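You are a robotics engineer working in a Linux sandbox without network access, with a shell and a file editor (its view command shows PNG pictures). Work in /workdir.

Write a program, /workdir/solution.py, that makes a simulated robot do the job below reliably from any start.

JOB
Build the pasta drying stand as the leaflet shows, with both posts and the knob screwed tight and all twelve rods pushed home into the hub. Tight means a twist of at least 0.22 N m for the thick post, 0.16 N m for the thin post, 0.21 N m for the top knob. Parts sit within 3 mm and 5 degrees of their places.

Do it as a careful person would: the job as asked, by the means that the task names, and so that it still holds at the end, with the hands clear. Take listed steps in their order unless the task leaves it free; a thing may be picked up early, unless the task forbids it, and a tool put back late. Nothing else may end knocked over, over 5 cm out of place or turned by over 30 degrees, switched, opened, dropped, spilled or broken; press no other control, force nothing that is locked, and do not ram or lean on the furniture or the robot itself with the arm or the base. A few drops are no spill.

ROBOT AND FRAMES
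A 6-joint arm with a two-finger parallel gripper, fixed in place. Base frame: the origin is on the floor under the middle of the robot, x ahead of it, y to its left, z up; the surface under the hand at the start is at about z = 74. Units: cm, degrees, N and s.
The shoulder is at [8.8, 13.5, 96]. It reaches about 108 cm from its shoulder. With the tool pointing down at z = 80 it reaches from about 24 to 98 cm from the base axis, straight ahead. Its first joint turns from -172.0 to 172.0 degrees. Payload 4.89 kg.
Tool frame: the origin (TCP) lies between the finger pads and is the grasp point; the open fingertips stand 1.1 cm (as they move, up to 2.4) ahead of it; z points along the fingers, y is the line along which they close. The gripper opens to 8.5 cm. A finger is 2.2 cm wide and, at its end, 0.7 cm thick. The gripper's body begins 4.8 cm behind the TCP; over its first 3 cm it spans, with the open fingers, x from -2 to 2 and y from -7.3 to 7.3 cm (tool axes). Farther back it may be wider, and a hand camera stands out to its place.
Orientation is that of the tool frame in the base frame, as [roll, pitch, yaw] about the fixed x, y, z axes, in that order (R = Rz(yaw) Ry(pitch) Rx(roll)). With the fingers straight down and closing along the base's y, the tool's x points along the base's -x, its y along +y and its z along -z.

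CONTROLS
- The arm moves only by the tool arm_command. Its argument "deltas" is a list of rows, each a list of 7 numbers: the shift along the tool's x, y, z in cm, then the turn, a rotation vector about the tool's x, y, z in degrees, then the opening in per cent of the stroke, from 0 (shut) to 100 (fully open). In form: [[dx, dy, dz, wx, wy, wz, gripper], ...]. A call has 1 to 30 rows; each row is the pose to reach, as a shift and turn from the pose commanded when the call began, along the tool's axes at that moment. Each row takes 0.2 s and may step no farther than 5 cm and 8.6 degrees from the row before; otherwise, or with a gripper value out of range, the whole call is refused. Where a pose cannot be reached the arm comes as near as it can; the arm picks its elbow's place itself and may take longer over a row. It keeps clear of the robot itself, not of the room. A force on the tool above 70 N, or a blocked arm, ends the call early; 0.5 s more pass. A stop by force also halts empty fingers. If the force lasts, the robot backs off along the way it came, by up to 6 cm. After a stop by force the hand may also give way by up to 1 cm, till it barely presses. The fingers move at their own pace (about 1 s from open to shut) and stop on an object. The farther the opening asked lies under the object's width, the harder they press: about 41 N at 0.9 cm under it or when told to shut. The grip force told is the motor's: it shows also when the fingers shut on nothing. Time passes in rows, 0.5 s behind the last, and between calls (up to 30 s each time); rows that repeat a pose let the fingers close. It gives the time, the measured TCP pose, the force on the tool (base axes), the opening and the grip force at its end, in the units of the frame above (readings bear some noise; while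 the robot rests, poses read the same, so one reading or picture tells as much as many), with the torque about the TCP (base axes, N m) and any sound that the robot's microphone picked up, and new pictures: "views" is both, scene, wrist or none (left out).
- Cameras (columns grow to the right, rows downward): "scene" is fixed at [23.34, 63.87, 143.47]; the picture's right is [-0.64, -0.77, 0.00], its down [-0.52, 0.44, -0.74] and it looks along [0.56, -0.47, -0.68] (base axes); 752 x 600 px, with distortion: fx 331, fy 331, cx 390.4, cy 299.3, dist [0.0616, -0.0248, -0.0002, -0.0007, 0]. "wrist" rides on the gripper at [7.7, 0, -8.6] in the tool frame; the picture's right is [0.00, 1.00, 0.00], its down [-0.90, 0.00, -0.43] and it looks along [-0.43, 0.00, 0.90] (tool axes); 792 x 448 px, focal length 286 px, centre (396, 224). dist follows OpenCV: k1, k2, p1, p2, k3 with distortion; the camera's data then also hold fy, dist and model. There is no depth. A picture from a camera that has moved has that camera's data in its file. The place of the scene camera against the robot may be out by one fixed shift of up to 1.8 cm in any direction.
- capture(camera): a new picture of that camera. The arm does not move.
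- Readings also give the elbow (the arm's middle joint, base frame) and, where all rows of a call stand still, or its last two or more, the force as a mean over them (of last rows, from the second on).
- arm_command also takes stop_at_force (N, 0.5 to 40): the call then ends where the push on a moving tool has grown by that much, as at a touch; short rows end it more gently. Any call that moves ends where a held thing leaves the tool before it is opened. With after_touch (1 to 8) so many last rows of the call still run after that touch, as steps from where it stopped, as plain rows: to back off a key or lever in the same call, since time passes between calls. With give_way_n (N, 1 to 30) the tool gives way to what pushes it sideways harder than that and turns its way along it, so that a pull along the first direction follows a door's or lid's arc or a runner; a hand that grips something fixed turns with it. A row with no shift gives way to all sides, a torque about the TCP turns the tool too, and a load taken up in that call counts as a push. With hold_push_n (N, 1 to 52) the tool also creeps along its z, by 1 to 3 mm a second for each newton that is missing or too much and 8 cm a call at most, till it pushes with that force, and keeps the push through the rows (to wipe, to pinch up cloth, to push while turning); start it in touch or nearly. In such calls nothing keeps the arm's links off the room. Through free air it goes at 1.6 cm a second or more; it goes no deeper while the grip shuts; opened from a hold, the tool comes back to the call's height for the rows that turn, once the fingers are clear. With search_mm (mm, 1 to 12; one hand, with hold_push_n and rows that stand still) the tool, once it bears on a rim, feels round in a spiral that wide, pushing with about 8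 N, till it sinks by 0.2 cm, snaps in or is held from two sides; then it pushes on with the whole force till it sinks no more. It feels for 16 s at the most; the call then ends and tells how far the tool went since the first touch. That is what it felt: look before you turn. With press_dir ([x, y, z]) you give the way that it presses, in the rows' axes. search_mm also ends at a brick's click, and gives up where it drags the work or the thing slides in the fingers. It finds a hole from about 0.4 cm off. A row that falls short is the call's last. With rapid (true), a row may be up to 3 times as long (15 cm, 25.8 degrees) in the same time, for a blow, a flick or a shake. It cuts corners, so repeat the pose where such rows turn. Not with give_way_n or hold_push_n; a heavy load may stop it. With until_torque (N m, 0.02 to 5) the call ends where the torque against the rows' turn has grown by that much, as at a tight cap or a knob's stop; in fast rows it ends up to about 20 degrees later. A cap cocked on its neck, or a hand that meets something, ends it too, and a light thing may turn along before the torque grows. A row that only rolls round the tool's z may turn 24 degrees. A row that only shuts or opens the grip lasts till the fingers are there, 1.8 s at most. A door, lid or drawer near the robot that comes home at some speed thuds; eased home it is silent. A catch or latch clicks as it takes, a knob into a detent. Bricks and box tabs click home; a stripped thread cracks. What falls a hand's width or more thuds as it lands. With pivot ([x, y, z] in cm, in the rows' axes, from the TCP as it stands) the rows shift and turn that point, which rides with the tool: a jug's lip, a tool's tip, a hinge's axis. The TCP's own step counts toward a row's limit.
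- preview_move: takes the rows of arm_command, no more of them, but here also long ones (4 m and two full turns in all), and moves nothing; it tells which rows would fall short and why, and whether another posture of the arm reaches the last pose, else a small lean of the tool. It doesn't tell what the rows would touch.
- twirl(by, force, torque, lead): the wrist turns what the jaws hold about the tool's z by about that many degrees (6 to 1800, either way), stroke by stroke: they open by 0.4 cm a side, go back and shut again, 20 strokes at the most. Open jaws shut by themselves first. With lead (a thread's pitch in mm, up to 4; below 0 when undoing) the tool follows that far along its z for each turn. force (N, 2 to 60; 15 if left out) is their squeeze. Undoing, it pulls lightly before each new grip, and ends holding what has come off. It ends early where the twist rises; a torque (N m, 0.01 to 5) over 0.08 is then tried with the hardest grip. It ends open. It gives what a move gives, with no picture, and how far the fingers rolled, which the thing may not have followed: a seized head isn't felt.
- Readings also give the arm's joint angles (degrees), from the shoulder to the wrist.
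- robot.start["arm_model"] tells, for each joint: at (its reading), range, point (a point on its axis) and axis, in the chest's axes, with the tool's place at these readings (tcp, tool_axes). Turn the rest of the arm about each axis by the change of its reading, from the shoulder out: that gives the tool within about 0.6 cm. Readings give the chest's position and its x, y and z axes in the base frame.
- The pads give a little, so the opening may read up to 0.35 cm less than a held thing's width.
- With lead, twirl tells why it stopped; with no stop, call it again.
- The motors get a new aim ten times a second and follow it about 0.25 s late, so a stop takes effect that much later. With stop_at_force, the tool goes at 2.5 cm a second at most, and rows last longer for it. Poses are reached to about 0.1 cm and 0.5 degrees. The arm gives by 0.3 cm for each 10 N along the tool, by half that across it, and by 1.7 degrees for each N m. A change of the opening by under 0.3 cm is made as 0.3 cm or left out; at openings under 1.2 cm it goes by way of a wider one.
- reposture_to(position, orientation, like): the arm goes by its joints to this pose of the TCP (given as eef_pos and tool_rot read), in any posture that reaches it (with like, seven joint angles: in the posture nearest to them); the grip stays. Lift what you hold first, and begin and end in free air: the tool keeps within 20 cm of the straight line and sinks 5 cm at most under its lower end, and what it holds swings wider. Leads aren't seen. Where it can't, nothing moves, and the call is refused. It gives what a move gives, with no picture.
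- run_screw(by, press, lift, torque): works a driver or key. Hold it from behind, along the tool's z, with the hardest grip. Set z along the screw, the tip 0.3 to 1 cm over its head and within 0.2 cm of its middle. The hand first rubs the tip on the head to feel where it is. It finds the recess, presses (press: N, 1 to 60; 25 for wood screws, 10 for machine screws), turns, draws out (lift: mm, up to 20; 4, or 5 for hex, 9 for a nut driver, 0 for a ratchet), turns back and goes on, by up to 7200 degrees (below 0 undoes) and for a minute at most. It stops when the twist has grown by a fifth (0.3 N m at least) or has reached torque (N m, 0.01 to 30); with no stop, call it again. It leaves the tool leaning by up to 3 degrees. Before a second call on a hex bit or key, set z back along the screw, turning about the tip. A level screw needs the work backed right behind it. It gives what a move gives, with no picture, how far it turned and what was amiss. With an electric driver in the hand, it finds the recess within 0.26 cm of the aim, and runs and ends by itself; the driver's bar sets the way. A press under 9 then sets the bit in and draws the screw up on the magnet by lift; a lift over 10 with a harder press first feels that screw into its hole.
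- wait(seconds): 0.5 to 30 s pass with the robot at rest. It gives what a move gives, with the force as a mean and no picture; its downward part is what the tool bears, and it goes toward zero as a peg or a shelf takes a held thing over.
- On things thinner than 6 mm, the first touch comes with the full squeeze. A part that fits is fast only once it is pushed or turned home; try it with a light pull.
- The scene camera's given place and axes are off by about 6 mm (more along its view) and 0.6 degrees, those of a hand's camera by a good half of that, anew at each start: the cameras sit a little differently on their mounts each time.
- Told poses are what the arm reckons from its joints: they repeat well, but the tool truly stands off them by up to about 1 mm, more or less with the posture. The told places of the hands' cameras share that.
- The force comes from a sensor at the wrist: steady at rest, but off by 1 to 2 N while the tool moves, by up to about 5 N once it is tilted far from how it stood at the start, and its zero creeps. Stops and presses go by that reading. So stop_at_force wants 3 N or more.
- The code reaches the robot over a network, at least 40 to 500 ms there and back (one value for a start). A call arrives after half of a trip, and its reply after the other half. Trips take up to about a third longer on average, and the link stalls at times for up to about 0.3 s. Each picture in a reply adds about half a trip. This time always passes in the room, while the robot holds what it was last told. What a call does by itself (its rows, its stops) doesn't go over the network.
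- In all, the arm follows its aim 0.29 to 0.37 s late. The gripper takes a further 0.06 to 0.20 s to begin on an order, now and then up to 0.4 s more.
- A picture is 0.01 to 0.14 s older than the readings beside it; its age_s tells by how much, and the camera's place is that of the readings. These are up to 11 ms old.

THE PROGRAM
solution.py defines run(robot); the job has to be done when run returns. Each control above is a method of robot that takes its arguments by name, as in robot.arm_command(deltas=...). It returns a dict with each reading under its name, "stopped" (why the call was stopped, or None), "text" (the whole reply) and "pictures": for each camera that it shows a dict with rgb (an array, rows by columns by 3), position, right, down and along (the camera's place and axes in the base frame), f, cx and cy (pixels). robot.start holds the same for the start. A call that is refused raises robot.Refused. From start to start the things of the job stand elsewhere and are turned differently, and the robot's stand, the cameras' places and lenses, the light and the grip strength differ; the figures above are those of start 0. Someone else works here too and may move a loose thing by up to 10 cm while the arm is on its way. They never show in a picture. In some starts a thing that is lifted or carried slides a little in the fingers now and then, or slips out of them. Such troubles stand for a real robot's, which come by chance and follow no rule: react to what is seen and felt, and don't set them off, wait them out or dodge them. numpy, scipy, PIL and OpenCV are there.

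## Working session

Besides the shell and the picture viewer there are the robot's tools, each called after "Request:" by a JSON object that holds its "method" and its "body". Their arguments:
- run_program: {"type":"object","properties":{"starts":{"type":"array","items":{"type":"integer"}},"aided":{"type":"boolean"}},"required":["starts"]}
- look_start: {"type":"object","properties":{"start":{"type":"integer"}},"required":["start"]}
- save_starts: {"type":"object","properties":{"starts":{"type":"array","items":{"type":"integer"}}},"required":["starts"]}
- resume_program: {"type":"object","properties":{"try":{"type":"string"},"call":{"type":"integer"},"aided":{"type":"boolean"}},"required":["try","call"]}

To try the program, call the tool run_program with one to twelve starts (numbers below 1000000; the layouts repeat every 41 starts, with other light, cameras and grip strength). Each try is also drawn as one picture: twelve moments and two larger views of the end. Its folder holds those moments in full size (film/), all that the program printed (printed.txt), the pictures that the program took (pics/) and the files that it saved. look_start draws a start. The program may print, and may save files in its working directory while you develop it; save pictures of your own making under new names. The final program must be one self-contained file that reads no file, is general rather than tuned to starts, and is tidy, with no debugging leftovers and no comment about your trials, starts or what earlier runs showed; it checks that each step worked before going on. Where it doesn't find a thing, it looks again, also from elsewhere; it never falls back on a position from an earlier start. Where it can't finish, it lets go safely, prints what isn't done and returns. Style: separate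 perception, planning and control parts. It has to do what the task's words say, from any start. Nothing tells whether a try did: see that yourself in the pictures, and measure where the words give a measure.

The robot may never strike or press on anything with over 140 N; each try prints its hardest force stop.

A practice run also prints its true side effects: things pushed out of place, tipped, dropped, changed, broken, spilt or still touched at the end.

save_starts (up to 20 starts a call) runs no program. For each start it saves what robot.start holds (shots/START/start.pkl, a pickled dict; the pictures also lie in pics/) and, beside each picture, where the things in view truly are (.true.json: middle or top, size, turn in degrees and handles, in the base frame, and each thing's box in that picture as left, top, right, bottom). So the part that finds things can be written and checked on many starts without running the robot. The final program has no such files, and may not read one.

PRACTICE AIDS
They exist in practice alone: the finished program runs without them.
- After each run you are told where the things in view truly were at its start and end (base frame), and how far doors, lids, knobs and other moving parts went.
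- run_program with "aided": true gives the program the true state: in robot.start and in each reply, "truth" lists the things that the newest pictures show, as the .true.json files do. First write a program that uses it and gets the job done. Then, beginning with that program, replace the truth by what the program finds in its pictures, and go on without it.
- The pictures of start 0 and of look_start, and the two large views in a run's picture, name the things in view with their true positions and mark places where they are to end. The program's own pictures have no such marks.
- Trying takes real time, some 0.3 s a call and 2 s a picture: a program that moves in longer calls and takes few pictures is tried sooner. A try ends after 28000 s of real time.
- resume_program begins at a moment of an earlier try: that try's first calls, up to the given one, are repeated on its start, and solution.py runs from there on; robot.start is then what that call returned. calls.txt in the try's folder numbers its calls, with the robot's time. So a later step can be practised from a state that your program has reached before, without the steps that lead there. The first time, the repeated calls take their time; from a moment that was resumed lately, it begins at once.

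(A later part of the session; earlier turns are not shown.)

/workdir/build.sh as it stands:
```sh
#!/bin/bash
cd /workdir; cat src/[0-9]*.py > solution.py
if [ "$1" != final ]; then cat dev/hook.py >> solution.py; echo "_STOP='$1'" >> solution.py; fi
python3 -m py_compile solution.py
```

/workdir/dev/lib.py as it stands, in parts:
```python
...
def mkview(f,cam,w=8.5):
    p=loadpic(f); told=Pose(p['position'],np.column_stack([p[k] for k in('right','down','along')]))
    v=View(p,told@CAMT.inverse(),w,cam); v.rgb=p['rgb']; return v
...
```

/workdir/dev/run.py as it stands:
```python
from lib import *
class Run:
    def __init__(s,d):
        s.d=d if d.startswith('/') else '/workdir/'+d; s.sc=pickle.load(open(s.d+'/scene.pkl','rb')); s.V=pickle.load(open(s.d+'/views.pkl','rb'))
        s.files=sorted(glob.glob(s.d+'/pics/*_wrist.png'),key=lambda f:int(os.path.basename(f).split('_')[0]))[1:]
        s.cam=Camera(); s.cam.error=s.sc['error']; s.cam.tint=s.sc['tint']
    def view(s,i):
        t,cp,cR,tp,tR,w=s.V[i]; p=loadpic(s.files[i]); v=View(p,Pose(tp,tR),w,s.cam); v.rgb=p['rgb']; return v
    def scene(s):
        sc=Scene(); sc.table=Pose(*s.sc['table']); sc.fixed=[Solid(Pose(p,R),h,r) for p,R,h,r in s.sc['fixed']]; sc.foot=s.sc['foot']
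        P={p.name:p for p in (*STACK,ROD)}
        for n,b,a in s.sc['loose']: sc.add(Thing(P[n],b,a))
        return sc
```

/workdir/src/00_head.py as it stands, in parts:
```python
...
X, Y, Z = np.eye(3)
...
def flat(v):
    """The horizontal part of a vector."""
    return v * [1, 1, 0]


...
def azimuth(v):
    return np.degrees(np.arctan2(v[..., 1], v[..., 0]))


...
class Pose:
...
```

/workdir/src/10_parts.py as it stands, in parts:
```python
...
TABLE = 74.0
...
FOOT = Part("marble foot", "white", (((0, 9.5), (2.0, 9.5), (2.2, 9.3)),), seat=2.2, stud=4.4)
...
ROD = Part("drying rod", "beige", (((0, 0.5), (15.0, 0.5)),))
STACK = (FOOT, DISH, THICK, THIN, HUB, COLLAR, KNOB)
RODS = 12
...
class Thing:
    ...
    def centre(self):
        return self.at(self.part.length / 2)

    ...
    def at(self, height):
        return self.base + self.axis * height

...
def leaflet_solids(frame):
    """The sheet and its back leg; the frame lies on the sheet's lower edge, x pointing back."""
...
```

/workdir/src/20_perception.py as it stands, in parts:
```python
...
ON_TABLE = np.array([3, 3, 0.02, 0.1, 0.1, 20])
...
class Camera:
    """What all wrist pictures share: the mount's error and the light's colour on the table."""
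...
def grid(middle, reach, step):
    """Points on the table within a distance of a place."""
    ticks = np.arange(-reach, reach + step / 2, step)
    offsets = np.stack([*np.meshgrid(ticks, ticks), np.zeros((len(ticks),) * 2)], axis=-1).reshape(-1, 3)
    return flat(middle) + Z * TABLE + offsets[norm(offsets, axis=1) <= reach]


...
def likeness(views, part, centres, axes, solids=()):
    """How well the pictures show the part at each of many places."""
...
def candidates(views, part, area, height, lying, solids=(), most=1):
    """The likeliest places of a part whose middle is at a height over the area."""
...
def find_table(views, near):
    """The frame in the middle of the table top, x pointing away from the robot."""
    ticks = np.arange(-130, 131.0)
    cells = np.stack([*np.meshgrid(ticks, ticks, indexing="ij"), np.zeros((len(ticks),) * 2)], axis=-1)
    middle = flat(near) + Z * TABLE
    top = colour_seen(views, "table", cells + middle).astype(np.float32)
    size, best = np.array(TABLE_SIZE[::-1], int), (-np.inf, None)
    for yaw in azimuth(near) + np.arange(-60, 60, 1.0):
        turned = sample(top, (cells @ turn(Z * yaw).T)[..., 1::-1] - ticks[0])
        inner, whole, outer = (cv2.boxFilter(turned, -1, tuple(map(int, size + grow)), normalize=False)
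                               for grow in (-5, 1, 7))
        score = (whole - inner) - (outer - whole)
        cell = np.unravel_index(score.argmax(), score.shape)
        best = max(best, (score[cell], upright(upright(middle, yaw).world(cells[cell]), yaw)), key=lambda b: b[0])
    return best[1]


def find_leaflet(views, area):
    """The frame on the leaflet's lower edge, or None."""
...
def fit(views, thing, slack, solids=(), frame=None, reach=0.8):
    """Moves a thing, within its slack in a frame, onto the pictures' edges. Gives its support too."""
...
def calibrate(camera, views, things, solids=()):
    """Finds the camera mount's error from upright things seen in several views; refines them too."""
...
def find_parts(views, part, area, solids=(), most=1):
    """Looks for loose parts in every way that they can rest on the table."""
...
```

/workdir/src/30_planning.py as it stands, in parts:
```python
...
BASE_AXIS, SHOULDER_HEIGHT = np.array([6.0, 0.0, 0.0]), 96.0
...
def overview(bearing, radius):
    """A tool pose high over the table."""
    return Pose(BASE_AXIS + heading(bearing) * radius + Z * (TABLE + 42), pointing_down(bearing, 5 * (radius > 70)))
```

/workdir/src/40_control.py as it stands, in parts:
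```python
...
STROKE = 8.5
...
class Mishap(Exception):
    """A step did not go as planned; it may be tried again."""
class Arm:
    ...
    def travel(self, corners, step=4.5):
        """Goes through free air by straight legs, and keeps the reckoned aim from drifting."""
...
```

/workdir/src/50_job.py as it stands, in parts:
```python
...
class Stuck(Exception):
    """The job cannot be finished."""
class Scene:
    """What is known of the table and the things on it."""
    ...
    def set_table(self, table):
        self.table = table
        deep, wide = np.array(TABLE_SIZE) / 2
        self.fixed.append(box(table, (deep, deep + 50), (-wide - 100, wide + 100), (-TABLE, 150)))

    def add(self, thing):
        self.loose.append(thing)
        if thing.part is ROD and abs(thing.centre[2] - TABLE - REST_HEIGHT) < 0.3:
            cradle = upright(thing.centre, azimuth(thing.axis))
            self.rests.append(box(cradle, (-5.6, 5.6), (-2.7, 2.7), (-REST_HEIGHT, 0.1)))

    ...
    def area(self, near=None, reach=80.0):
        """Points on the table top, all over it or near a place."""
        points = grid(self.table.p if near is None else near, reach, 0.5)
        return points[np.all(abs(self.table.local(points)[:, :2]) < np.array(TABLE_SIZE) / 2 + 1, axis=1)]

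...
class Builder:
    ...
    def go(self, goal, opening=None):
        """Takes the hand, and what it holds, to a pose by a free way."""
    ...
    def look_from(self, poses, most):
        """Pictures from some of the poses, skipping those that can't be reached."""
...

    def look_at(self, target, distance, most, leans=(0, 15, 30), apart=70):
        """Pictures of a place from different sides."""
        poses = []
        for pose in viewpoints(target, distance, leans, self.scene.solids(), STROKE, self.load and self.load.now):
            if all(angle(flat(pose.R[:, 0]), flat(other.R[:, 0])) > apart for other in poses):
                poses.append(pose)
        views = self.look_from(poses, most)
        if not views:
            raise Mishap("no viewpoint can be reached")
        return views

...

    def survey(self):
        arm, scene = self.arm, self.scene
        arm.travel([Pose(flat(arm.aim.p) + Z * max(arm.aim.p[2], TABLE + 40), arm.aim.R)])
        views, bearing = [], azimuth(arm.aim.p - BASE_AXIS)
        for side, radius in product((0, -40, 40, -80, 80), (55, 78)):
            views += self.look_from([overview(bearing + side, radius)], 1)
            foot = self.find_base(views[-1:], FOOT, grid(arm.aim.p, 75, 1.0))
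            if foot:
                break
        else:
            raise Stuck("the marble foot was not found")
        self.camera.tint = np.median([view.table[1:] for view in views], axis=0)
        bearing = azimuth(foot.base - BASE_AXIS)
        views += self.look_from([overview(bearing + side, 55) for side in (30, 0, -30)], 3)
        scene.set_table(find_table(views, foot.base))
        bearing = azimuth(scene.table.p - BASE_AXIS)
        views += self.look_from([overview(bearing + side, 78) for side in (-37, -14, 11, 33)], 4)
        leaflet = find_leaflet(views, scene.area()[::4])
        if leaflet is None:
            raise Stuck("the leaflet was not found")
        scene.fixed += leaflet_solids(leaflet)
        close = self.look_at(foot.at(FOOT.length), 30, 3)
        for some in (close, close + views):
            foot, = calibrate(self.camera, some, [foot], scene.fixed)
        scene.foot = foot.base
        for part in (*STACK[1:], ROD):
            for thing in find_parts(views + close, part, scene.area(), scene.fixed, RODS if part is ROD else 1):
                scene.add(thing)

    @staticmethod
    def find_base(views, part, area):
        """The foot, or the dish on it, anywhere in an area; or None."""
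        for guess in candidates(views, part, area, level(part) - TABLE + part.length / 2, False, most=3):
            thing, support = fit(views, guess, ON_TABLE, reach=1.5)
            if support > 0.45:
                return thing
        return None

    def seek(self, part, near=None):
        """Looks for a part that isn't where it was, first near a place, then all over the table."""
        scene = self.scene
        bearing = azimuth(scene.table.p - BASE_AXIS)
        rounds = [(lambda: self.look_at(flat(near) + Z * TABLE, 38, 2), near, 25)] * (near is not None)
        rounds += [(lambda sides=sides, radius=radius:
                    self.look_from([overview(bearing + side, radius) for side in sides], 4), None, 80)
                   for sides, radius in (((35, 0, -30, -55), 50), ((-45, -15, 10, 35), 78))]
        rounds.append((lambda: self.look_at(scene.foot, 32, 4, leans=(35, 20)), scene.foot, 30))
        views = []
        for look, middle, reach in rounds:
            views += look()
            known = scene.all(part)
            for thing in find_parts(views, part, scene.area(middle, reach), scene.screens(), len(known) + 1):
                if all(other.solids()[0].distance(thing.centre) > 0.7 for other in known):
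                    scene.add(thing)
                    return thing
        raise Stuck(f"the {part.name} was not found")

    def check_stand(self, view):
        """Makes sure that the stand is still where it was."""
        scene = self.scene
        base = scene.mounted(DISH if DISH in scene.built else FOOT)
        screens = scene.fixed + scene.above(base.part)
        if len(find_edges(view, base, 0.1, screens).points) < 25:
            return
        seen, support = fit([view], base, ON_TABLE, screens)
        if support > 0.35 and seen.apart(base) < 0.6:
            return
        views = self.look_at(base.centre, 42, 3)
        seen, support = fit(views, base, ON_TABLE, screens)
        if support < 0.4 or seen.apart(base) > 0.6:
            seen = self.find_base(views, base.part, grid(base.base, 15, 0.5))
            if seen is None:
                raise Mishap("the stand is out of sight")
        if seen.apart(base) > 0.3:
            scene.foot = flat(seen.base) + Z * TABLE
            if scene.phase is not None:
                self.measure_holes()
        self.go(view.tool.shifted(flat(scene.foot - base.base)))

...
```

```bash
        return plan_transfer(thing, target, lead, scene.solids(thing, thing.part is not ROD), scene.solids(thing))

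    def pick(self, thing, target, lead):
        """Takes a thing in such a way that it can be set at its target."""
        arm, scene = self.arm, self.scene
        for _ in range(ATTEMPTS):
            grasp = self.plan(thing, target, lead)
            if grasp is None:
                raise Stuck(f"the {thing.part.name} is out of reach")
            self.go(backed_off(grasp.pose, STANDOFF), grasp.opening)
            seen = self.resight(thing, arm.look())
            if seen and seen.apart(thing) < 0.8:
                break
            thing = seen or self.seek(thing.part, thing.centre)
        else:
            raise Mishap(f"the {thing.part.name} does not stay put")
        grasp = grasp.carried_to(seen if seen.axis @ grasp.thing.axis > 0 else seen.reversed())
        arm.travel([backed_off(grasp.pose, STANDOFF - 2)])
        arm.feel([(backed_off(grasp.pose, 1), 0.5), (grasp.pose, 0.25)], 5)
        there, support = fit([arm.look()], grasp.thing, ON_TABLE, reach=0.5)
        scene.forget(seen)
        if norm(arm.pose.p - grasp.pose.p) > 0.4 or support < 0.4 or there.apart(grasp.thing) > 0.6:
            arm.travel([backed_off(grasp.pose, STANDOFF)])
            self.seek(thing.part, thing.centre)
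            raise Mishap(f"the {thing.part.name} is not between the fingers")
        arm.grip(0)
        view = arm.look()
        seemed = fit_held(view, grasp.thing.moved(view.tool.inverse()))[0]
        taken = fit([view], there, ON_TABLE, reach=0.4)[0].moved(view.tool.inverse())
        taken = seemed if thing.part is DISH else taken
        self.load = Load(grasp, taken, seemed, taken)
        self.check_grip()
        arm.travel([arm.aim.shifted(Z * 2.5)], 1.5)

    def holds(self):
        return -0.45 < self.arm.width - self.load.grasp.width < 0.4 and self.arm.width > 0.2

    def check_grip(self):
        if not self.holds():
            raise Mishap(f"the {self.load.now.part.name} is not in the hand")

    def check_load(self, view):
        """Measures how the held part has slid in the fingers. Gives how far since the last look."""
        load, last = self.load, self.load.now
        self.check_grip()
        seems, support = refit_held(view, load.seemed)
        if support < 0.4:
            raise Mishap(f"the {load.now.part.name} cannot be made out in the hand")
        load.now = Thing(seems.part, load.taken.base + seems.base - load.seemed.base,
                         unit(load.taken.axis + seems.axis - load.seemed.axis))
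        return load.now.apart(last)

    def bringing(self, target):
        """The tool pose, turned as little as may be, that has the held part at a target."""
        held, turns = self.load.now, self.arm.aim.R
        R = swing(turns @ held.axis, target.axis) @ turns
        return Pose(target.base - R @ held.base, R)

    def present(self, target, lead):
        """Brings the held part to its lead before a target and gives the picture from there."""
        arm, load = self.arm, self.load
        for _ in range(ATTEMPTS):
            self.check_grip()
            placing = plan_placing(load.now, arm.roll, load.grasp.opening, target, lead, self.scene.solids())
            if placing is None:
                self.put_back()
                raise Mishap(f"the {target.part.name} cannot reach its place as it is held")
            self.go(placing[1].shifted(lead))
            view = arm.look()
            if self.check_load(view) < 0.6:
                return view
        raise Mishap(f"the {target.part.name} keeps sliding in the fingers")

    def release(self, back=STANDOFF):
        arm = self.arm
        arm.grip(self.load.grasp.opening)
        self.load = None
        arm.travel([backed_off(arm.aim, back)], 2)

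    def put_back(self):
        """Sets the held part down where it was taken from."""
        arm, grasp, held = self.arm, self.load.grasp, self.load.now
        R = swing(grasp.pose.R @ held.axis, grasp.thing.axis) @ grasp.pose.R
        pose = Pose(grasp.thing.base - R @ held.base, R)
        self.go(pose.shifted(Z * 3))
        arm.feel([(pose.shifted(Z * 0.5), 0.4), (pose.shifted(-Z * 0.2), 0.15)], 4)
        self.release()
        self.scene.loose.append(grasp.thing)

    # ---- the stack ----------------------------------------------------------

    def mount(self, part):
        if part not in self.scene.built:
            self.put_on(part)
        if part.twist:
            self.screw(part)
        self.check_seat(part)

    def put_on(self, part):
        """Takes a part and lowers it over the stud on top of the stand."""
        arm, scene = self.arm, self.scene
        stud = max(level(below) + below.stud for below in scene.built)
        lead = Z * (stud + HOVER - level(part))
        if not self.load:
            self.pick((scene.all(part) or [self.seek(part)])[0], scene.mounted(part), lead)
        self.check_stand(self.past_load(self.present(scene.mounted(part), lead)))
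        seated = self.bringing(scene.mounted(part))
        arm.travel([seated.shifted(lead - Z * 0.5)], 1)

        def height():
            return arm.pose.world(self.load.now.base)[2]

        arm.feel([(seated.shifted(lead - Z * (HOVER + 0.5)), 0.2)], 4)
        if height() > stud - 0.4:
            arm.search(-Z, 6)
        if height() > stud - 0.4:
            arm.travel([arm.aim.shifted(Z * 2)], 1)
            raise Mishap(f"the {part.name} did not find the stud")
        seated = Pose(flat(arm.aim.p) + Z * seated.p[2], seated.R)
        slow = 1.15 if part.twist else 0.4
        legs = [(seated.shifted(Z * slow), 0.4)] * int(height() > level(part) + slow + 0.2)
        arm.feel(legs + [(seated.shifted(-Z * 0.4), 0.15)], 4)
        self.release(5)
        scene.built.append(part)

    def check_seat(self, part):
        """Makes sure that a part sits where it belongs."""
        scene = self.scene
        place = scene.mounted(part)
        views = self.look_at(place.centre, 18 + 1.5 * part.radius, 2, leans=(25, 35, 10), apart=30)
        seen, support = fit(views, place, ON_STUD, reach=0.6)
        if support < 0.4:
            scene.built.remove(part)
            raise Mishap(f"the {part.name} is not on the stand")

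    def screw(self, part):
        """Runs a threaded part down stroke by stroke and tightens it."""
        arm, width = self.arm, 2 * part.radius
        reach_in, way_out = {THICK: (-0.2, 4), THIN: (-2.1, 7), KNOB: (0.3, 4)}[part]
        place = self.scene.mounted(part).at(part.length - reach_in)
        lowest = place[2] - 0.6
        start = Pose(place, rolled(place, -Z, np.array(-160.0)))
        self.go(start.shifted(Z * way_out), width + 1.4)
        arm.feel([(start, 0.5)], 5)
        for _ in range(14):
            unloaded = arm.force
            arm.grip(width - 0.35)
            if abs(arm.width - width) > 0.5:
                self.scene.built.remove(part)
                raise Mishap(f"the {part.name} is not on its stud")
            arm.give_way(unloaded)
            place = arm.aim.p
            resists = arm.spin(160 - arm.roll, 0.6 * part.twist)
            if not resists:
                arm.give_way(unloaded)
                place = flat(arm.aim.p) + Z * max(arm.aim.p[2], lowest)
            arm.grip(width + 1.0)
            if resists:
                arm.roll_to(-70, place)
                if self.tighten(part):
                    self.scene.tight.append(part)
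                    arm.travel([arm.aim.shifted(Z * way_out)], 2)
                    return
            arm.roll_to(-160, place)
        raise Stuck(f"the {part.name} does not get tight")

    def tighten(self, part):
        """Turns on with a harder and harder grip, whose slip limits the twist. Tells whether it is tight."""
        arm, width = self.arm, 2 * part.radius
        unloaded, zero = arm.force, arm.twist
        for squeeze in (0.6, 0.85, 1.3, 1.3):
            arm.grip(width - squeeze)
            twists = []
            for _ in range(4):
                arm.give_way(unloaded)
                twists.append(arm.wrench(6) - zero)
            twist = sorted(twists)[-2]
            if not 0.3 < twist / part.twist < 1.35:
                break
        arm.grip(width + 1.4)
        return twist > 1.1 * part.twist

    # ---- the rods -----------------------------------------------------------

    def next_rod_and_hole(self):
        """The rod nearest the stand, and the hole next in the row that leaves the others most room."""
        scene = self.scene
        rods = sorted(scene.all(ROD) or [self.seek(ROD)], key=lambda rod: norm(rod.centre - scene.foot))
        holes = [min(scene.filled) - 1, max(scene.filled) + 1] if scene.filled else range(RODS)

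        def crowding(hole):
            return sum(np.exp(-norm(flat(scene.rod_in(hole).at(ROD.length) - rod.centre)) / 5) for rod in rods)

        for rod, hole in product(rods, sorted(holes, key=crowding)):
            target = scene.rod_in(hole)
            if self.plan(rod, target, target.axis * (HOLE_DEPTH + HOVER)):
                return rod, hole
        raise Stuck("no rod can be brought to the next hole")

    def insert_rod(self):
        arm, scene = self.arm, self.scene
        if not self.load:
            rod, self.hole = self.next_rod_and_hole()
            target = scene.rod_in(self.hole)
            self.pick(rod, target, target.axis * (HOLE_DEPTH + HOVER))
        target = scene.rod_in(self.hole)
        out, left = target.axis, np.cross(Z, target.axis)
        view = self.present(target, out * (HOLE_DEPTH + HOVER))
        tip = view.tool.world(fit_held(view, self.load.now, IN_PINCH)[0].base)
        aside = hole_offset(view, target.at(HOLE_DEPTH), out)
        if aside is None:
            self.check_stand(self.past_load(view))
            aside, target = 0.0, scene.rod_in(self.hole)
        else:
            aside -= (tip - view.tool.world(self.load.now.base)) @ left
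        if abs(aside) > 0.45:
            self.measure_holes()
            raise Mishap("the hole is not where it was")
        home = self.bringing(target).shifted(left * aside)
        for sideways, up in ROD_NUDGES:
            if self.push_home(home.shifted(left * sideways + Z * up), out):
                self.check_grip()
                self.release(4)
                scene.filled.append(self.hole)
                return
        arm.travel([home.shifted(out * (HOLE_DEPTH + HOVER))], 1)
        self.measure_holes()
        raise Mishap("the rod did not go into its hole")

    def push_home(self, home, out):
        """Tries to push the held rod into the hub along a line. Tells whether it went to the bottom."""
        arm = self.arm
        mouth = home.shifted(out * (HOLE_DEPTH + 0.5))
        arm.travel([mouth], 1)
        self.check_grip()
        stopped = arm.feel([(home.shifted(out * (HOLE_DEPTH - 0.4)), 0.12), (home.shifted(out * 0.45), 0.3),
                            (home.shifted(-out * 0.6), 0.06)], 3.5)
        if stopped and (arm.pose.p - home.p) @ out < 0.45:
            return True
        arm.travel([mouth], 1)
        return False

    def check_rods(self):
        scene = self.scene
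        views = self.look_at(scene.mounted(HUB).centre, 30, 3)
        for hole in scene.filled:
            rod = scene.rod_in(hole)
            fit(views, rod, ANYHOW, solids_of(scene.stand()[:len(STACK)]))

    # ---- the whole ----------------------------------------------------------

    def persist(self, step, *arguments):
        """Runs a step, and again after a mishap."""
        for attempt in range(ATTEMPTS):
            try:
                if attempt:
                    self.recover()
                return step(*arguments)
            except Mishap as mishap:
                print(f"Trying again: {mishap}.")
        raise Stuck("a step failed again and again")

    def recover(self):
        """Frees the hand if it holds nothing, and finds a part that it has lost."""
        arm, load = self.arm, self.load
        if load and self.holds():
            return
        self.load, where = None, arm.pose.p
        arm.grip(max(arm.width, load.grasp.opening) if load else arm.width + 1.4)
        arm.travel([backed_off(arm.aim, 4)], 2)
        if load:
            self.seek(load.now.part, where)

    def build(self):
        self.survey()
        for part in STACK[1:]:
            self.persist(self.mount, part)
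        self.persist(self.measure_holes)
        while len(self.scene.filled) < RODS:
            self.persist(self.insert_rod)
        self.persist(self.check_rods)

    def withdraw(self):
        """Lets go of whatever is held, on the table if it can, and clears the work."""
        arm = self.arm
        try:
            if self.load and self.holds():
                self.put_back()
            self.load = None
            self.look_from([overview(azimuth(arm.aim.p - BASE_AXIS), radius) for radius in (45, 55, 70)], 1)
        except (Mishap, arm.robot.Refused) as trouble:
            print(f"The hand could not be cleared: {trouble}.")


def run(robot):
    builder = Builder(robot)
    try:
        builder.build()
    except (Stuck, Mishap, robot.Refused) as trouble:
        print(f"Not finished, as {trouble}: {', '.join(builder.scene.missing())}.")
    builder.withdraw()
E
python3 - <<'E'
p='/workdir/dev/hook.py'; s=open(p).read()
s=s.replace("'survey','seek','pick','put_on','screw','tighten','measure_holes','insert_rod','recover','check_load'","'survey','seek','pick','put_on','screw','tighten','measure_holes','insert_rod','recover','check_load','check_seat','check_rods','put_back','withdraw'")
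s=s.replace("_f(l['eef_pos']),'q7","_f(l['eef_pos']),'e',_f(self.pose.p-self.aim.p),'q7")
s=s.replace("if x.split(':')[0] not in(","if not x.startswith('stopped') and x.split(':')[0] not in(").replace("(l['stopped'] or '')[:90]","(l['stopped'] or '')[:48]")
s=s.replace("_run=run","""_ho=hole_offset
def hole_offset(*a):
    r=_ho(*a); _log('  hole',r if r is None else '%.2f'%r); return r
_run=run""")
s=s.replace("self.width)); _log","self.width)); pickle.dump(_V,open('views.pkl','wb')); _log")
open(p,'w').write(s)
E
./build.sh all; cat > /tmp/t.py <<'E'
import sys; sys.path.insert(0,'/workdir/dev')
from run import *
for d,idx,ph,foot in (('runs/021_start3',(40,41,45,48,51),13.72,[65.3,-27.59,74]),('runs/021_start0',(42,45,48),-4.57,[53.45,-19.07,74])):
    r=Run(d); sc=r.scene(); 
    b=Builder.__new__(Builder); b.scene=sc
    for part in STACK[1:]:
        stud = max(level(below) + below.stud for below in sc.built); lead = Z * (stud + HOVER - level(part)); t0=time.time()
        g=b.plan(sc.all(part)[0],sc.mounted(part),lead); pl=plan_placing(g.held,roll_of(g.pose.p,g.pose.R),g.opening,sc.mounted(part),lead,sc.solids(g.thing)); print(part.name,g.cost,pl[0],pl[1].R[:,2],'%.1fs'%(time.time()-t0)); sc.forget(g.thing); sc.built.append(part)
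    sc.foot=np.array(foot); sc.phase=ph
    for i in idx:
        v=r.view(i); hole=int(round((azimuth(v.tool.p-sc.foot)-ph)/30)); t=sc.rod_in(hole); print(i,hole_offset(v,t.at(HOLE_DEPTH),t.axis))
    for k in range(12):
        t0=time.time(); rod,h=b.next_rod_and_hole(); t=sc.rod_in(h); lead=t.axis*3.5; g=b.plan(rod,t,lead); sc.forget(rod); pl=plan_placing(g.held,roll_of(g.pose.p,g.pose.R),g.opening,t,lead,sc.solids()); sc.filled.append(h)
        print(h,g.cost,'%.1f'%pl[0],pl[1].R[:,2],'%.0f'%roll_of(pl[1].p,pl[1].R),'%.1fs'%(time.time()-t0))
    for i in (0,): 
        c=Camera(); v=mkview(r.files[0],c); print('foot',Builder.find_base([v],FOOT,grid(v.tool.p,75,1.0)))
E
python3 /tmp/t.py
```

```text
flour dish 0 8.153417418464315 [ 0.2   0.07 -0.98] 0.6s
thick post 0.0 4.623846152465165 [ 0.7   0.12 -0.71] 0.1s
thin post 0.0 0.0025680681190488625 [ 0. -0. -1.] 0.1s
rod hub 0.0 0.0112317860696868 [ 0.  0. -1.] 0.1s
brass collar 0.0 7.70074902852623 [ 0.  0. -1.] 0.5s
top knob 3.0 1.004890995514802 [ 0.11 -0.13 -0.98] 0.2s
40 1.1102230246251565e-15
41 0.020000000000001128
45 0.040000000000001146
48 0.020000000000001128
51 0.060000000000001164
11 0.0 4.9 [-0.  0. -1.] 162 0.3s
10 8.0 3.9 [ 0.36  0.35 -0.87] -2 0.8s
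9 0.0 4.0 [-0.  0. -1.] -145 0.2s
12 0.0 3.3 [-0. -0. -1.] 135 0.2s
8 0.0 2.5 [ 0.  0. -1.] -118 0.2s
7 0.0 1.9 [ 0.  0. -1.] -89 0.3s
6 0.0 0.7 [ 0.  0. -1.] -57 0.1s
5 0.0 0.6 [-0.  0. -1.] -24 0.2s
4 0.0 0.3 [-0.  0. -1.] 11 0.2s
3 0.0 0.2 [-0.  0. -1.] 45 0.2s
13 0.0 1.7 [ 0.  0. -1.] 107 0.2s
14 0.0 0.7 [ 0.  0. -1.] 77 0.2s
foot None
flour dish 0 8.15895977463724 [-0.07 -0.2  -0.98] 0.5s
thick post 0.0 4.730202990623597 [ 0.7   0.12 -0.71] 0.1s
thin post 0.0 0.01306523784014341 [-0.  0. -1.] 0.1s
rod hub 0.0 0.03003185680050121 [-0. -0. -1.] 0.1s
brass collar 0.0 7.710359727072488 [ 0. -0. -1.] 0.5s
top knob 0.0 0.02448936502706419 [-0.  0. -1.] 0.2s
42 0.12000000000000122
45 0.08000000000000118
48 0.1000000000000012
11 0.0 8.3 [ 0.28  0.41 -0.87] 163 0.8s
12 0.0 4.6 [-0.  0. -1.] 152 0.5s
10 0.0 4.3 [ 0. -0. -1.] -157 0.3s
9 0.0 1.8 [ 0.  0. -1.] -131 0.4s
13 0.0 3.2 [-0. -0. -1.] 126 0.3s
8 0.0 1.0 [ 0.  0. -1.] -103 0.3s
7 0.0 0.7 [ 0.  0. -1.] -73 0.2s
6 0.0 1.2 [-0.  0. -1.] -39 0.3s
5 0.0 0.4 [ 0. -0. -1.] -3 0.2s
4 0.0 0.4 [-0.  0. -1.] 33 0.2s
3 0.0 0.3 [ 0.  0. -1.] 67 0.2s
2 0.0 1.1 [ 0.  0. -1.] 98 0.3s
foot Thing(part=Part(name='marble foot', colour='white', lumps=(((0, 9.5), (2.0, 9.5), (2.2, 9.3)),), seat=2.2, stud=4.4, hole=(), twist=0.0), base=array([ 53.76, -19.67,  74.  ]), axis=array([-0., -0.,  1.]))
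```

```bash
cd /workdir; ls -d runs/019* runs/020*; cat > /tmp/t.py <<'E'
import sys; sys.path.insert(0,'/workdir/dev')
from run import *
for d in sorted(glob.glob('runs/019*')+glob.glob('runs/02[01]*')):
    fs=sorted(glob.glob(d+'/pics/*_wrist.png'))[1:5]; out=[]
    for f in fs:
        c=Camera(); v=mkview(f,c); t0=time.time(); cs=candidates([v],FOOT,grid(v.tool.p,75,1.0),1.1,False,most=3)
        out.append(' '.join('%s %.2f'%(t.base[:2].round(0),s) for t,s in [fit([v],g,ON_TABLE,reach=1.5) for g in cs])+' (%.0fs)'%(time.time()-t0))
    print(d,' | '.join(out))
E
python3 /tmp/t.py
```

```text
runs/019_start0
runs/019_start1
runs/019_start2
runs/019_start3
runs/019_start5
runs/019_start6
runs/019_start7
runs/019_start8
runs/020_start0
runs/020_start32
runs/019_start0 [133.   7.] 0.37 [ 85. -48.] 0.33 [ 54. -20.] 0.78 (0s) | [ 53. -19.] 0.90 [ 64. -63.] 0.41 [ 84. -45.] 0.21 (0s) | [101. -47.] 0.38 [ 82. -58.] 0.37 [ 85. -44.] 0.26 (0s) | [ 83. -47.] 0.25 [ 87. -69.] 0.18 [100. -59.] 0.20 (0s)
runs/019_start1 [ 68. -31.] 0.67 [ 82. -58.] 0.27 [102. -40.] 0.37 (0s) | [ 68. -31.] 0.73 [106. -59.] 0.26 [100. -78.] 0.27 (0s) | [ 67. -31.] 0.54 [ 97. -61.] 0.30 [ 82. -52.] 0.20 (0s) | [ 87. -52.] 0.21 [105. -56.] 0.27 [  79. -131.] 0.23 (0s)
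runs/019_start2 [ 62. -16.] 0.84 [ 97. -38.] 0.32 [ 77. -54.] 0.21 (0s) | [ 62. -16.] 0.84 [115. -56.] 0.35 [ 78. -53.] 0.26 (0s) | [ 79. -50.] 0.16 [ 90. -57.] 0.36 [101. -62.] 0.31 (0s) | [ 81. -50.] 0.12 (0s)
runs/019_start3 [ 65. -28.] 0.67 [ 91. -44.] 0.32 [126.  20.] 0.30 (0s) | [ 65. -28.] 0.79 [105. -48.] 0.40 [119. -54.] 0.25 (0s) | [ 65. -28.] 0.58 [ 72. -56.] 0.24 [ 93. -41.] 0.26 (0s) | [102. -66.] 0.20 [ 71. -55.] 0.18 (0s)
runs/019_start5 [ 55. -35.] 0.63 [ 87. -56.] 0.34 [108.  24.] 0.49 (0s) | [ 55. -36.] 0.86 [ 88. -54.] 0.44 [100. -62.] 0.46 (0s) | [ 55. -36.] 0.80 [ 84. -52.] 0.23 (0s) | [100. -82.] 0.23 [ 70. -72.] 0.22 [109. -63.] 0.26 (0s)
runs/019_start6 [ 88. -39.] 0.41 [126.   8.] 0.34 [125.  37.] 0.34 (0s) | [ 43. -20.] 0.70 [ 87. -37.] 0.25 [ 71. -58.] 0.42 (0s) | [ 86. -42.] 0.29 [ 73. -56.] 0.41 [ 93. -63.] 0.17 (0s) | [102. -62.] 0.21 [ 75. -53.] 0.38 [ 84. -56.] 0.17 (0s)
runs/019_start7 [ 84. -48.] 0.31 [ 53. -30.] 0.72 [ 95. -60.] 0.44 (0s) | [ 53. -30.] 0.95 [ 84. -44.] 0.33 [ 67. -65.] 0.35 (0s) | [ 53. -30.] 0.71 [ 90. -39.] 0.12 [ 68. -65.] 0.38 (0s) | [ 76. -54.] 0.26 [ 99. -76.] 0.24 [ 75. -64.] 0.27 (0s)
runs/019_start8 [ 55. -20.] 0.54 [ 76. -55.] 0.34 [127.  37.] 0.31 (0s) | [ 55. -21.] 0.67 [ 76. -51.] 0.20 [102. -79.] 0.27 (0s) | [ 93. -55.] 0.34 [ 60. -62.] 0.15 [ 75. -57.] 0.26 (0s) | [ 81. -51.] 0.40 [ 62. -71.] 0.43 [109. -61.] 0.25 (0s)
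runs/020_start0 [ 54. -20.] 0.82 [ 85. -48.] 0.38 [133.   6.] 0.29 (0s) | [ 82. -50.] 0.32 [123.  16.] 0.25 [152.  28.] 0.37 (0s) | [ 53. -19.] 0.89 [ 64. -63.] 0.38 [ 84. -47.] 0.23 (0s) | [132.   8.] 0.38 [ 82. -45.] 0.29 [ 54. -20.] 0.73 (0s)
runs/020_start32 [ 86. -37.] 0.45 [ 99. -56.] 0.42 [76. 17.] 0.44 (0s) | [ 84. -36.] 0.85 [ 96. -54.] 0.27 [ 81. -85.] 0.27 (0s) | [ 85. -37.] 0.74 [ 98. -58.] 0.36 [84. 27.] 0.52 (0s) | [ 86. -37.] 0.48 [ 99. -57.] 0.44 [114. -66.] 0.40 (0s)
runs/021_start0 [ 54. -20.] 0.82 [ 85. -48.] 0.38 [133.   6.] 0.29 (0s) | [ 82. -50.] 0.34 [123.  16.] 0.30 [151.  28.] 0.32 (0s) | [ 53. -19.] 0.90 [ 64. -63.] 0.41 [ 84. -47.] 0.27 (0s) | [132.   7.] 0.37 [ 82. -45.] 0.29 [ 54. -20.] 0.77 (0s)
runs/021_start3 [ 66. -27.] 0.44 [ 77. -65.] 0.40 [ 98. -77.] 0.19 (0s) | [ 65. -28.] 0.66 [ 91. -44.] 0.33 [127.  19.] 0.24 (0s) | [ 65. -28.] 0.83 [118. -56.] 0.34 [103. -48.] 0.37 (0s) | [ 66. -27.] 0.43 [ 72. -58.] 0.26 [107. -44.] 0.36 (0s)
```

```bash
cd /workdir; python3 - <<'E'
p='/workdir/src/50_job.py'; s=open(p).read()
a=s.index('    def survey(self):'); b=s.index('    def seek(self')
s=s[:a]+'''    def survey(self):
        """Finds the table, the leaflet, the foot and the loose parts."""
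        arm, scene = self.arm, self.scene
        start = arm.aim.p
        arm.travel([Pose(flat(start) + Z * max(start[2], TABLE + 40), arm.aim.R)])
        views = self.look_over(start, (0,), 55)
        self.camera.tint = views[0].table[1:]
        views += self.look_over(start, (25, -30), 55)
        middle = find_table(views, start).p
        views += self.look_over(middle, (-15,), 55)
        scene.set_table(find_table(views, middle))
        views += self.look_over(scene.table.p, (-37, -14, 11, 33), 78)
        leaflet = find_leaflet(views, scene.area()[::4])
        if leaflet is None:
            views += self.look_over(scene.table.p, (40, 20, 0, -20, -40), 42)
            leaflet = find_leaflet(views, scene.area()[::2])
        if leaflet is None:
            raise Stuck("the leaflet was not found")
        scene.fixed += leaflet_solids(leaflet)
        views += self.locate_foot(views)
        for part in (*STACK[1:], ROD):
            for thing in find_parts(views, part, scene.area(), scene.fixed, RODS if part is ROD else 1):
                scene.add(thing)

    def locate_foot(self, views):
        """Measures the foot, and the camera's mount by it, from close by. Gives those pictures."""
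        scene = self.scene
        for _ in range(3):
            for foot in candidates(views, FOOT, scene.area()[::3], FOOT.length / 2, False, scene.fixed, 2):
                close = self.look_at(foot.at(FOOT.length), 30, 3)
                for some in (close, close + views):
                    foot, = calibrate(self.camera, some, [foot], scene.fixed)
                if fit(close, foot, ON_TABLE, scene.fixed, reach=0.4)[1] > 0.5:
                    scene.foot = foot.base
                    return close
                self.camera.error = np.zeros(6)
            views = self.look_over(scene.table.p, (35, 10, -15, -40), 62)
        raise Stuck("the marble foot was not found")

'''+s[b:]
s=s.replace('''    def look_at(self, target''','''    def look_over(self, place, sides, radius):
        """Pictures from high up, at some angles to either side of a place's bearing."""
        return self.look_from([overview(azimuth(place - BASE_AXIS) + side, radius) for side in sides], len(sides))

    def look_at(self, target''')
s=s.replace('''        bearing = azimuth(scene.table.p - BASE_AXIS)
        rounds = [(lambda: self.look_at(flat(near) + Z * TABLE, 38, 2), near, 25)] * (near is not None)
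        rounds += [(lambda sides=sides, radius=radius:
                    self.look_from([overview(bearing + side, radius) for side in sides], 4), None, 80)
                   for sides, radius in (((35, 0, -30, -55), 50), ((-45, -15, 10, 35), 78))]
        rounds.append((lambda: self.look_at(scene.foot, 32, 4, leans=(35, 20)), scene.foot, 30))
''','''        rounds = [(lambda: self.look_at(flat(near) + Z * TABLE, 38, 2), near, 25)] * (near is not None)
        rounds += [(lambda: self.look_over(scene.table.p, (50, 20, -10, -40), 50), None, 80),
                   (lambda: self.look_over(scene.table.p, (-37, -14, 11, 33), 78), None, 80),
                   (lambda: self.look_at(scene.foot, 32, 4, leans=(35, 20)), scene.foot, 30)]
''')
s=s.replace('''            seen = self.find_base(views, base.part, grid(base.base, 15, 0.5))
            if seen is None:
                raise Mishap("the stand is out of sight")
''','''            guesses = candidates(views, base.part, scene.area(base.base, 15), base.centre[2] - TABLE, False, most=3)
            seen, support = max((fit(views, guess, ON_TABLE) for guess in guesses or [base]), key=lambda f: f[1])
        if support < 0.4:
            raise Mishap("the stand is out of sight")
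''')
s=s.replace("self.look_from([overview(azimuth(arm.aim.p - BASE_AXIS), radius) for radius in (45, 55, 70)], 1)","self.go(overview(azimuth(arm.aim.p - BASE_AXIS), 48), STROKE)")
open(p,'w').write(s)
p='/workdir/src/20_perception.py'; s=open(p).read()
s=s.replace("np.arange(-60, 60, 1.0)","np.arange(-80, 80, 1.0)")
open(p,'w').write(s)
E
./build.sh all; cat > /tmp/t.py <<'E'
import sys; sys.path.insert(0,'/workdir/dev')
from run import *
for d in sorted(glob.glob('runs/019*')+glob.glob('runs/020*')):
    fs=sorted(glob.glob(d+'/pics/*_wrist.png'))[1:9]; c=Camera(); v=mkview(fs[0],c); c.tint=v.table[1:]; vs=[mkview(f,c) for f in fs]
    st=np.array([60.8,2.3,105]); a=find_table(vs[:2],st); b=find_table(vs,a.p)
    sc=Scene(); sc.set_table(b); sc.fixed+=leaflet_solids(find_leaflet(vs,sc.area()[::4]))
    cs=candidates(vs,FOOT,sc.area()[::3],1.1,False,sc.fixed,2)
    print(d,[ '%.0f'%azimuth(v.tool.p-BASE_AXIS) for v in vs[:2]],a.p,azimuth(a.R[:,0]),b.p,azimuth(b.R[:,0]),[(t.base[:2],likeness(vs,FOOT,t.centre[None],Z[None],sc.fixed)) for t in cs])
E
python3 /tmp/t.py
```

```text
runs/019_start0 ['5', '-30'] [ 68.68 -33.74  74.  ] -44.83359397511283 [ 68.68 -33.74  74.  ] -45.162067288289 [(array([ 52.68, -19.74]), array([0.63])), (array([ 61.68, -61.74]), array([0.41]))]
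runs/019_start1 ['5', '-30'] [ 76.46 -33.01  74.  ] -44.83359397511283 [ 76.46 -33.01  74.  ] -44.351545917971414 [(array([ 67.96, -30.51]), array([0.71])), (array([ 80.46, -56.51]), array([0.36]))]
runs/019_start2 ['5', '-30'] [ 68.77 -33.18  74.  ] -45.833593975112834 [ 68.77 -33.18  74.  ] -45.75292380239008 [(array([ 62.27, -15.18]), array([0.82]))]
runs/019_start3 ['5', '-30'] [ 71.5  -29.49  74.  ] -44.83359397511283 [ 71.5  -29.49  74.  ] -45.41309300990399 [(array([ 64.5 , -27.99]), array([0.69]))]
runs/019_start5 ['5', '-30'] [ 69.41 -40.1   74.  ] -44.83359397511283 [ 68.71 -40.82  74.  ] -44.01769577155065 [(array([ 54.71, -36.32]), array([0.78]))]
runs/019_start6 ['5', '-30'] [ 61.61 -32.35  74.  ] -44.83359397511283 [ 62.32 -33.05  74.  ] -44.70091072001595 [(array([ 43.32, -19.55]), array([0.76]))]
runs/019_start7 ['5', '-30'] [ 68.67 -40.25  74.  ] -45.833593975112834 [ 68.67 -40.25  74.  ] -44.37428841886552 [(array([ 53.17, -30.25]), array([0.76]))]
runs/019_start8 ['5', '-30'] [ 63.22 -41.47  74.  ] -41.83359397511283 [ 61.79 -40.08  74.  ] -44.26508426987141 [(array([ 54.79, -21.08]), array([0.78]))]
runs/020_start0 ['2', '2'] [ 67.98 -34.45  74.  ] -44.83359397511283 [ 68.68 -33.74  74.  ] -44.87434733877836 [(array([ 52.68, -19.24]), array([0.75]))]
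runs/020_start32 ['-27', '-27'] [ 83.55 -40.06  74.  ] -44.83359397511283 [ 83.55 -40.06  74.  ] -44.61661706136846 [(array([ 84.55, -36.56]), array([0.63]))]
```

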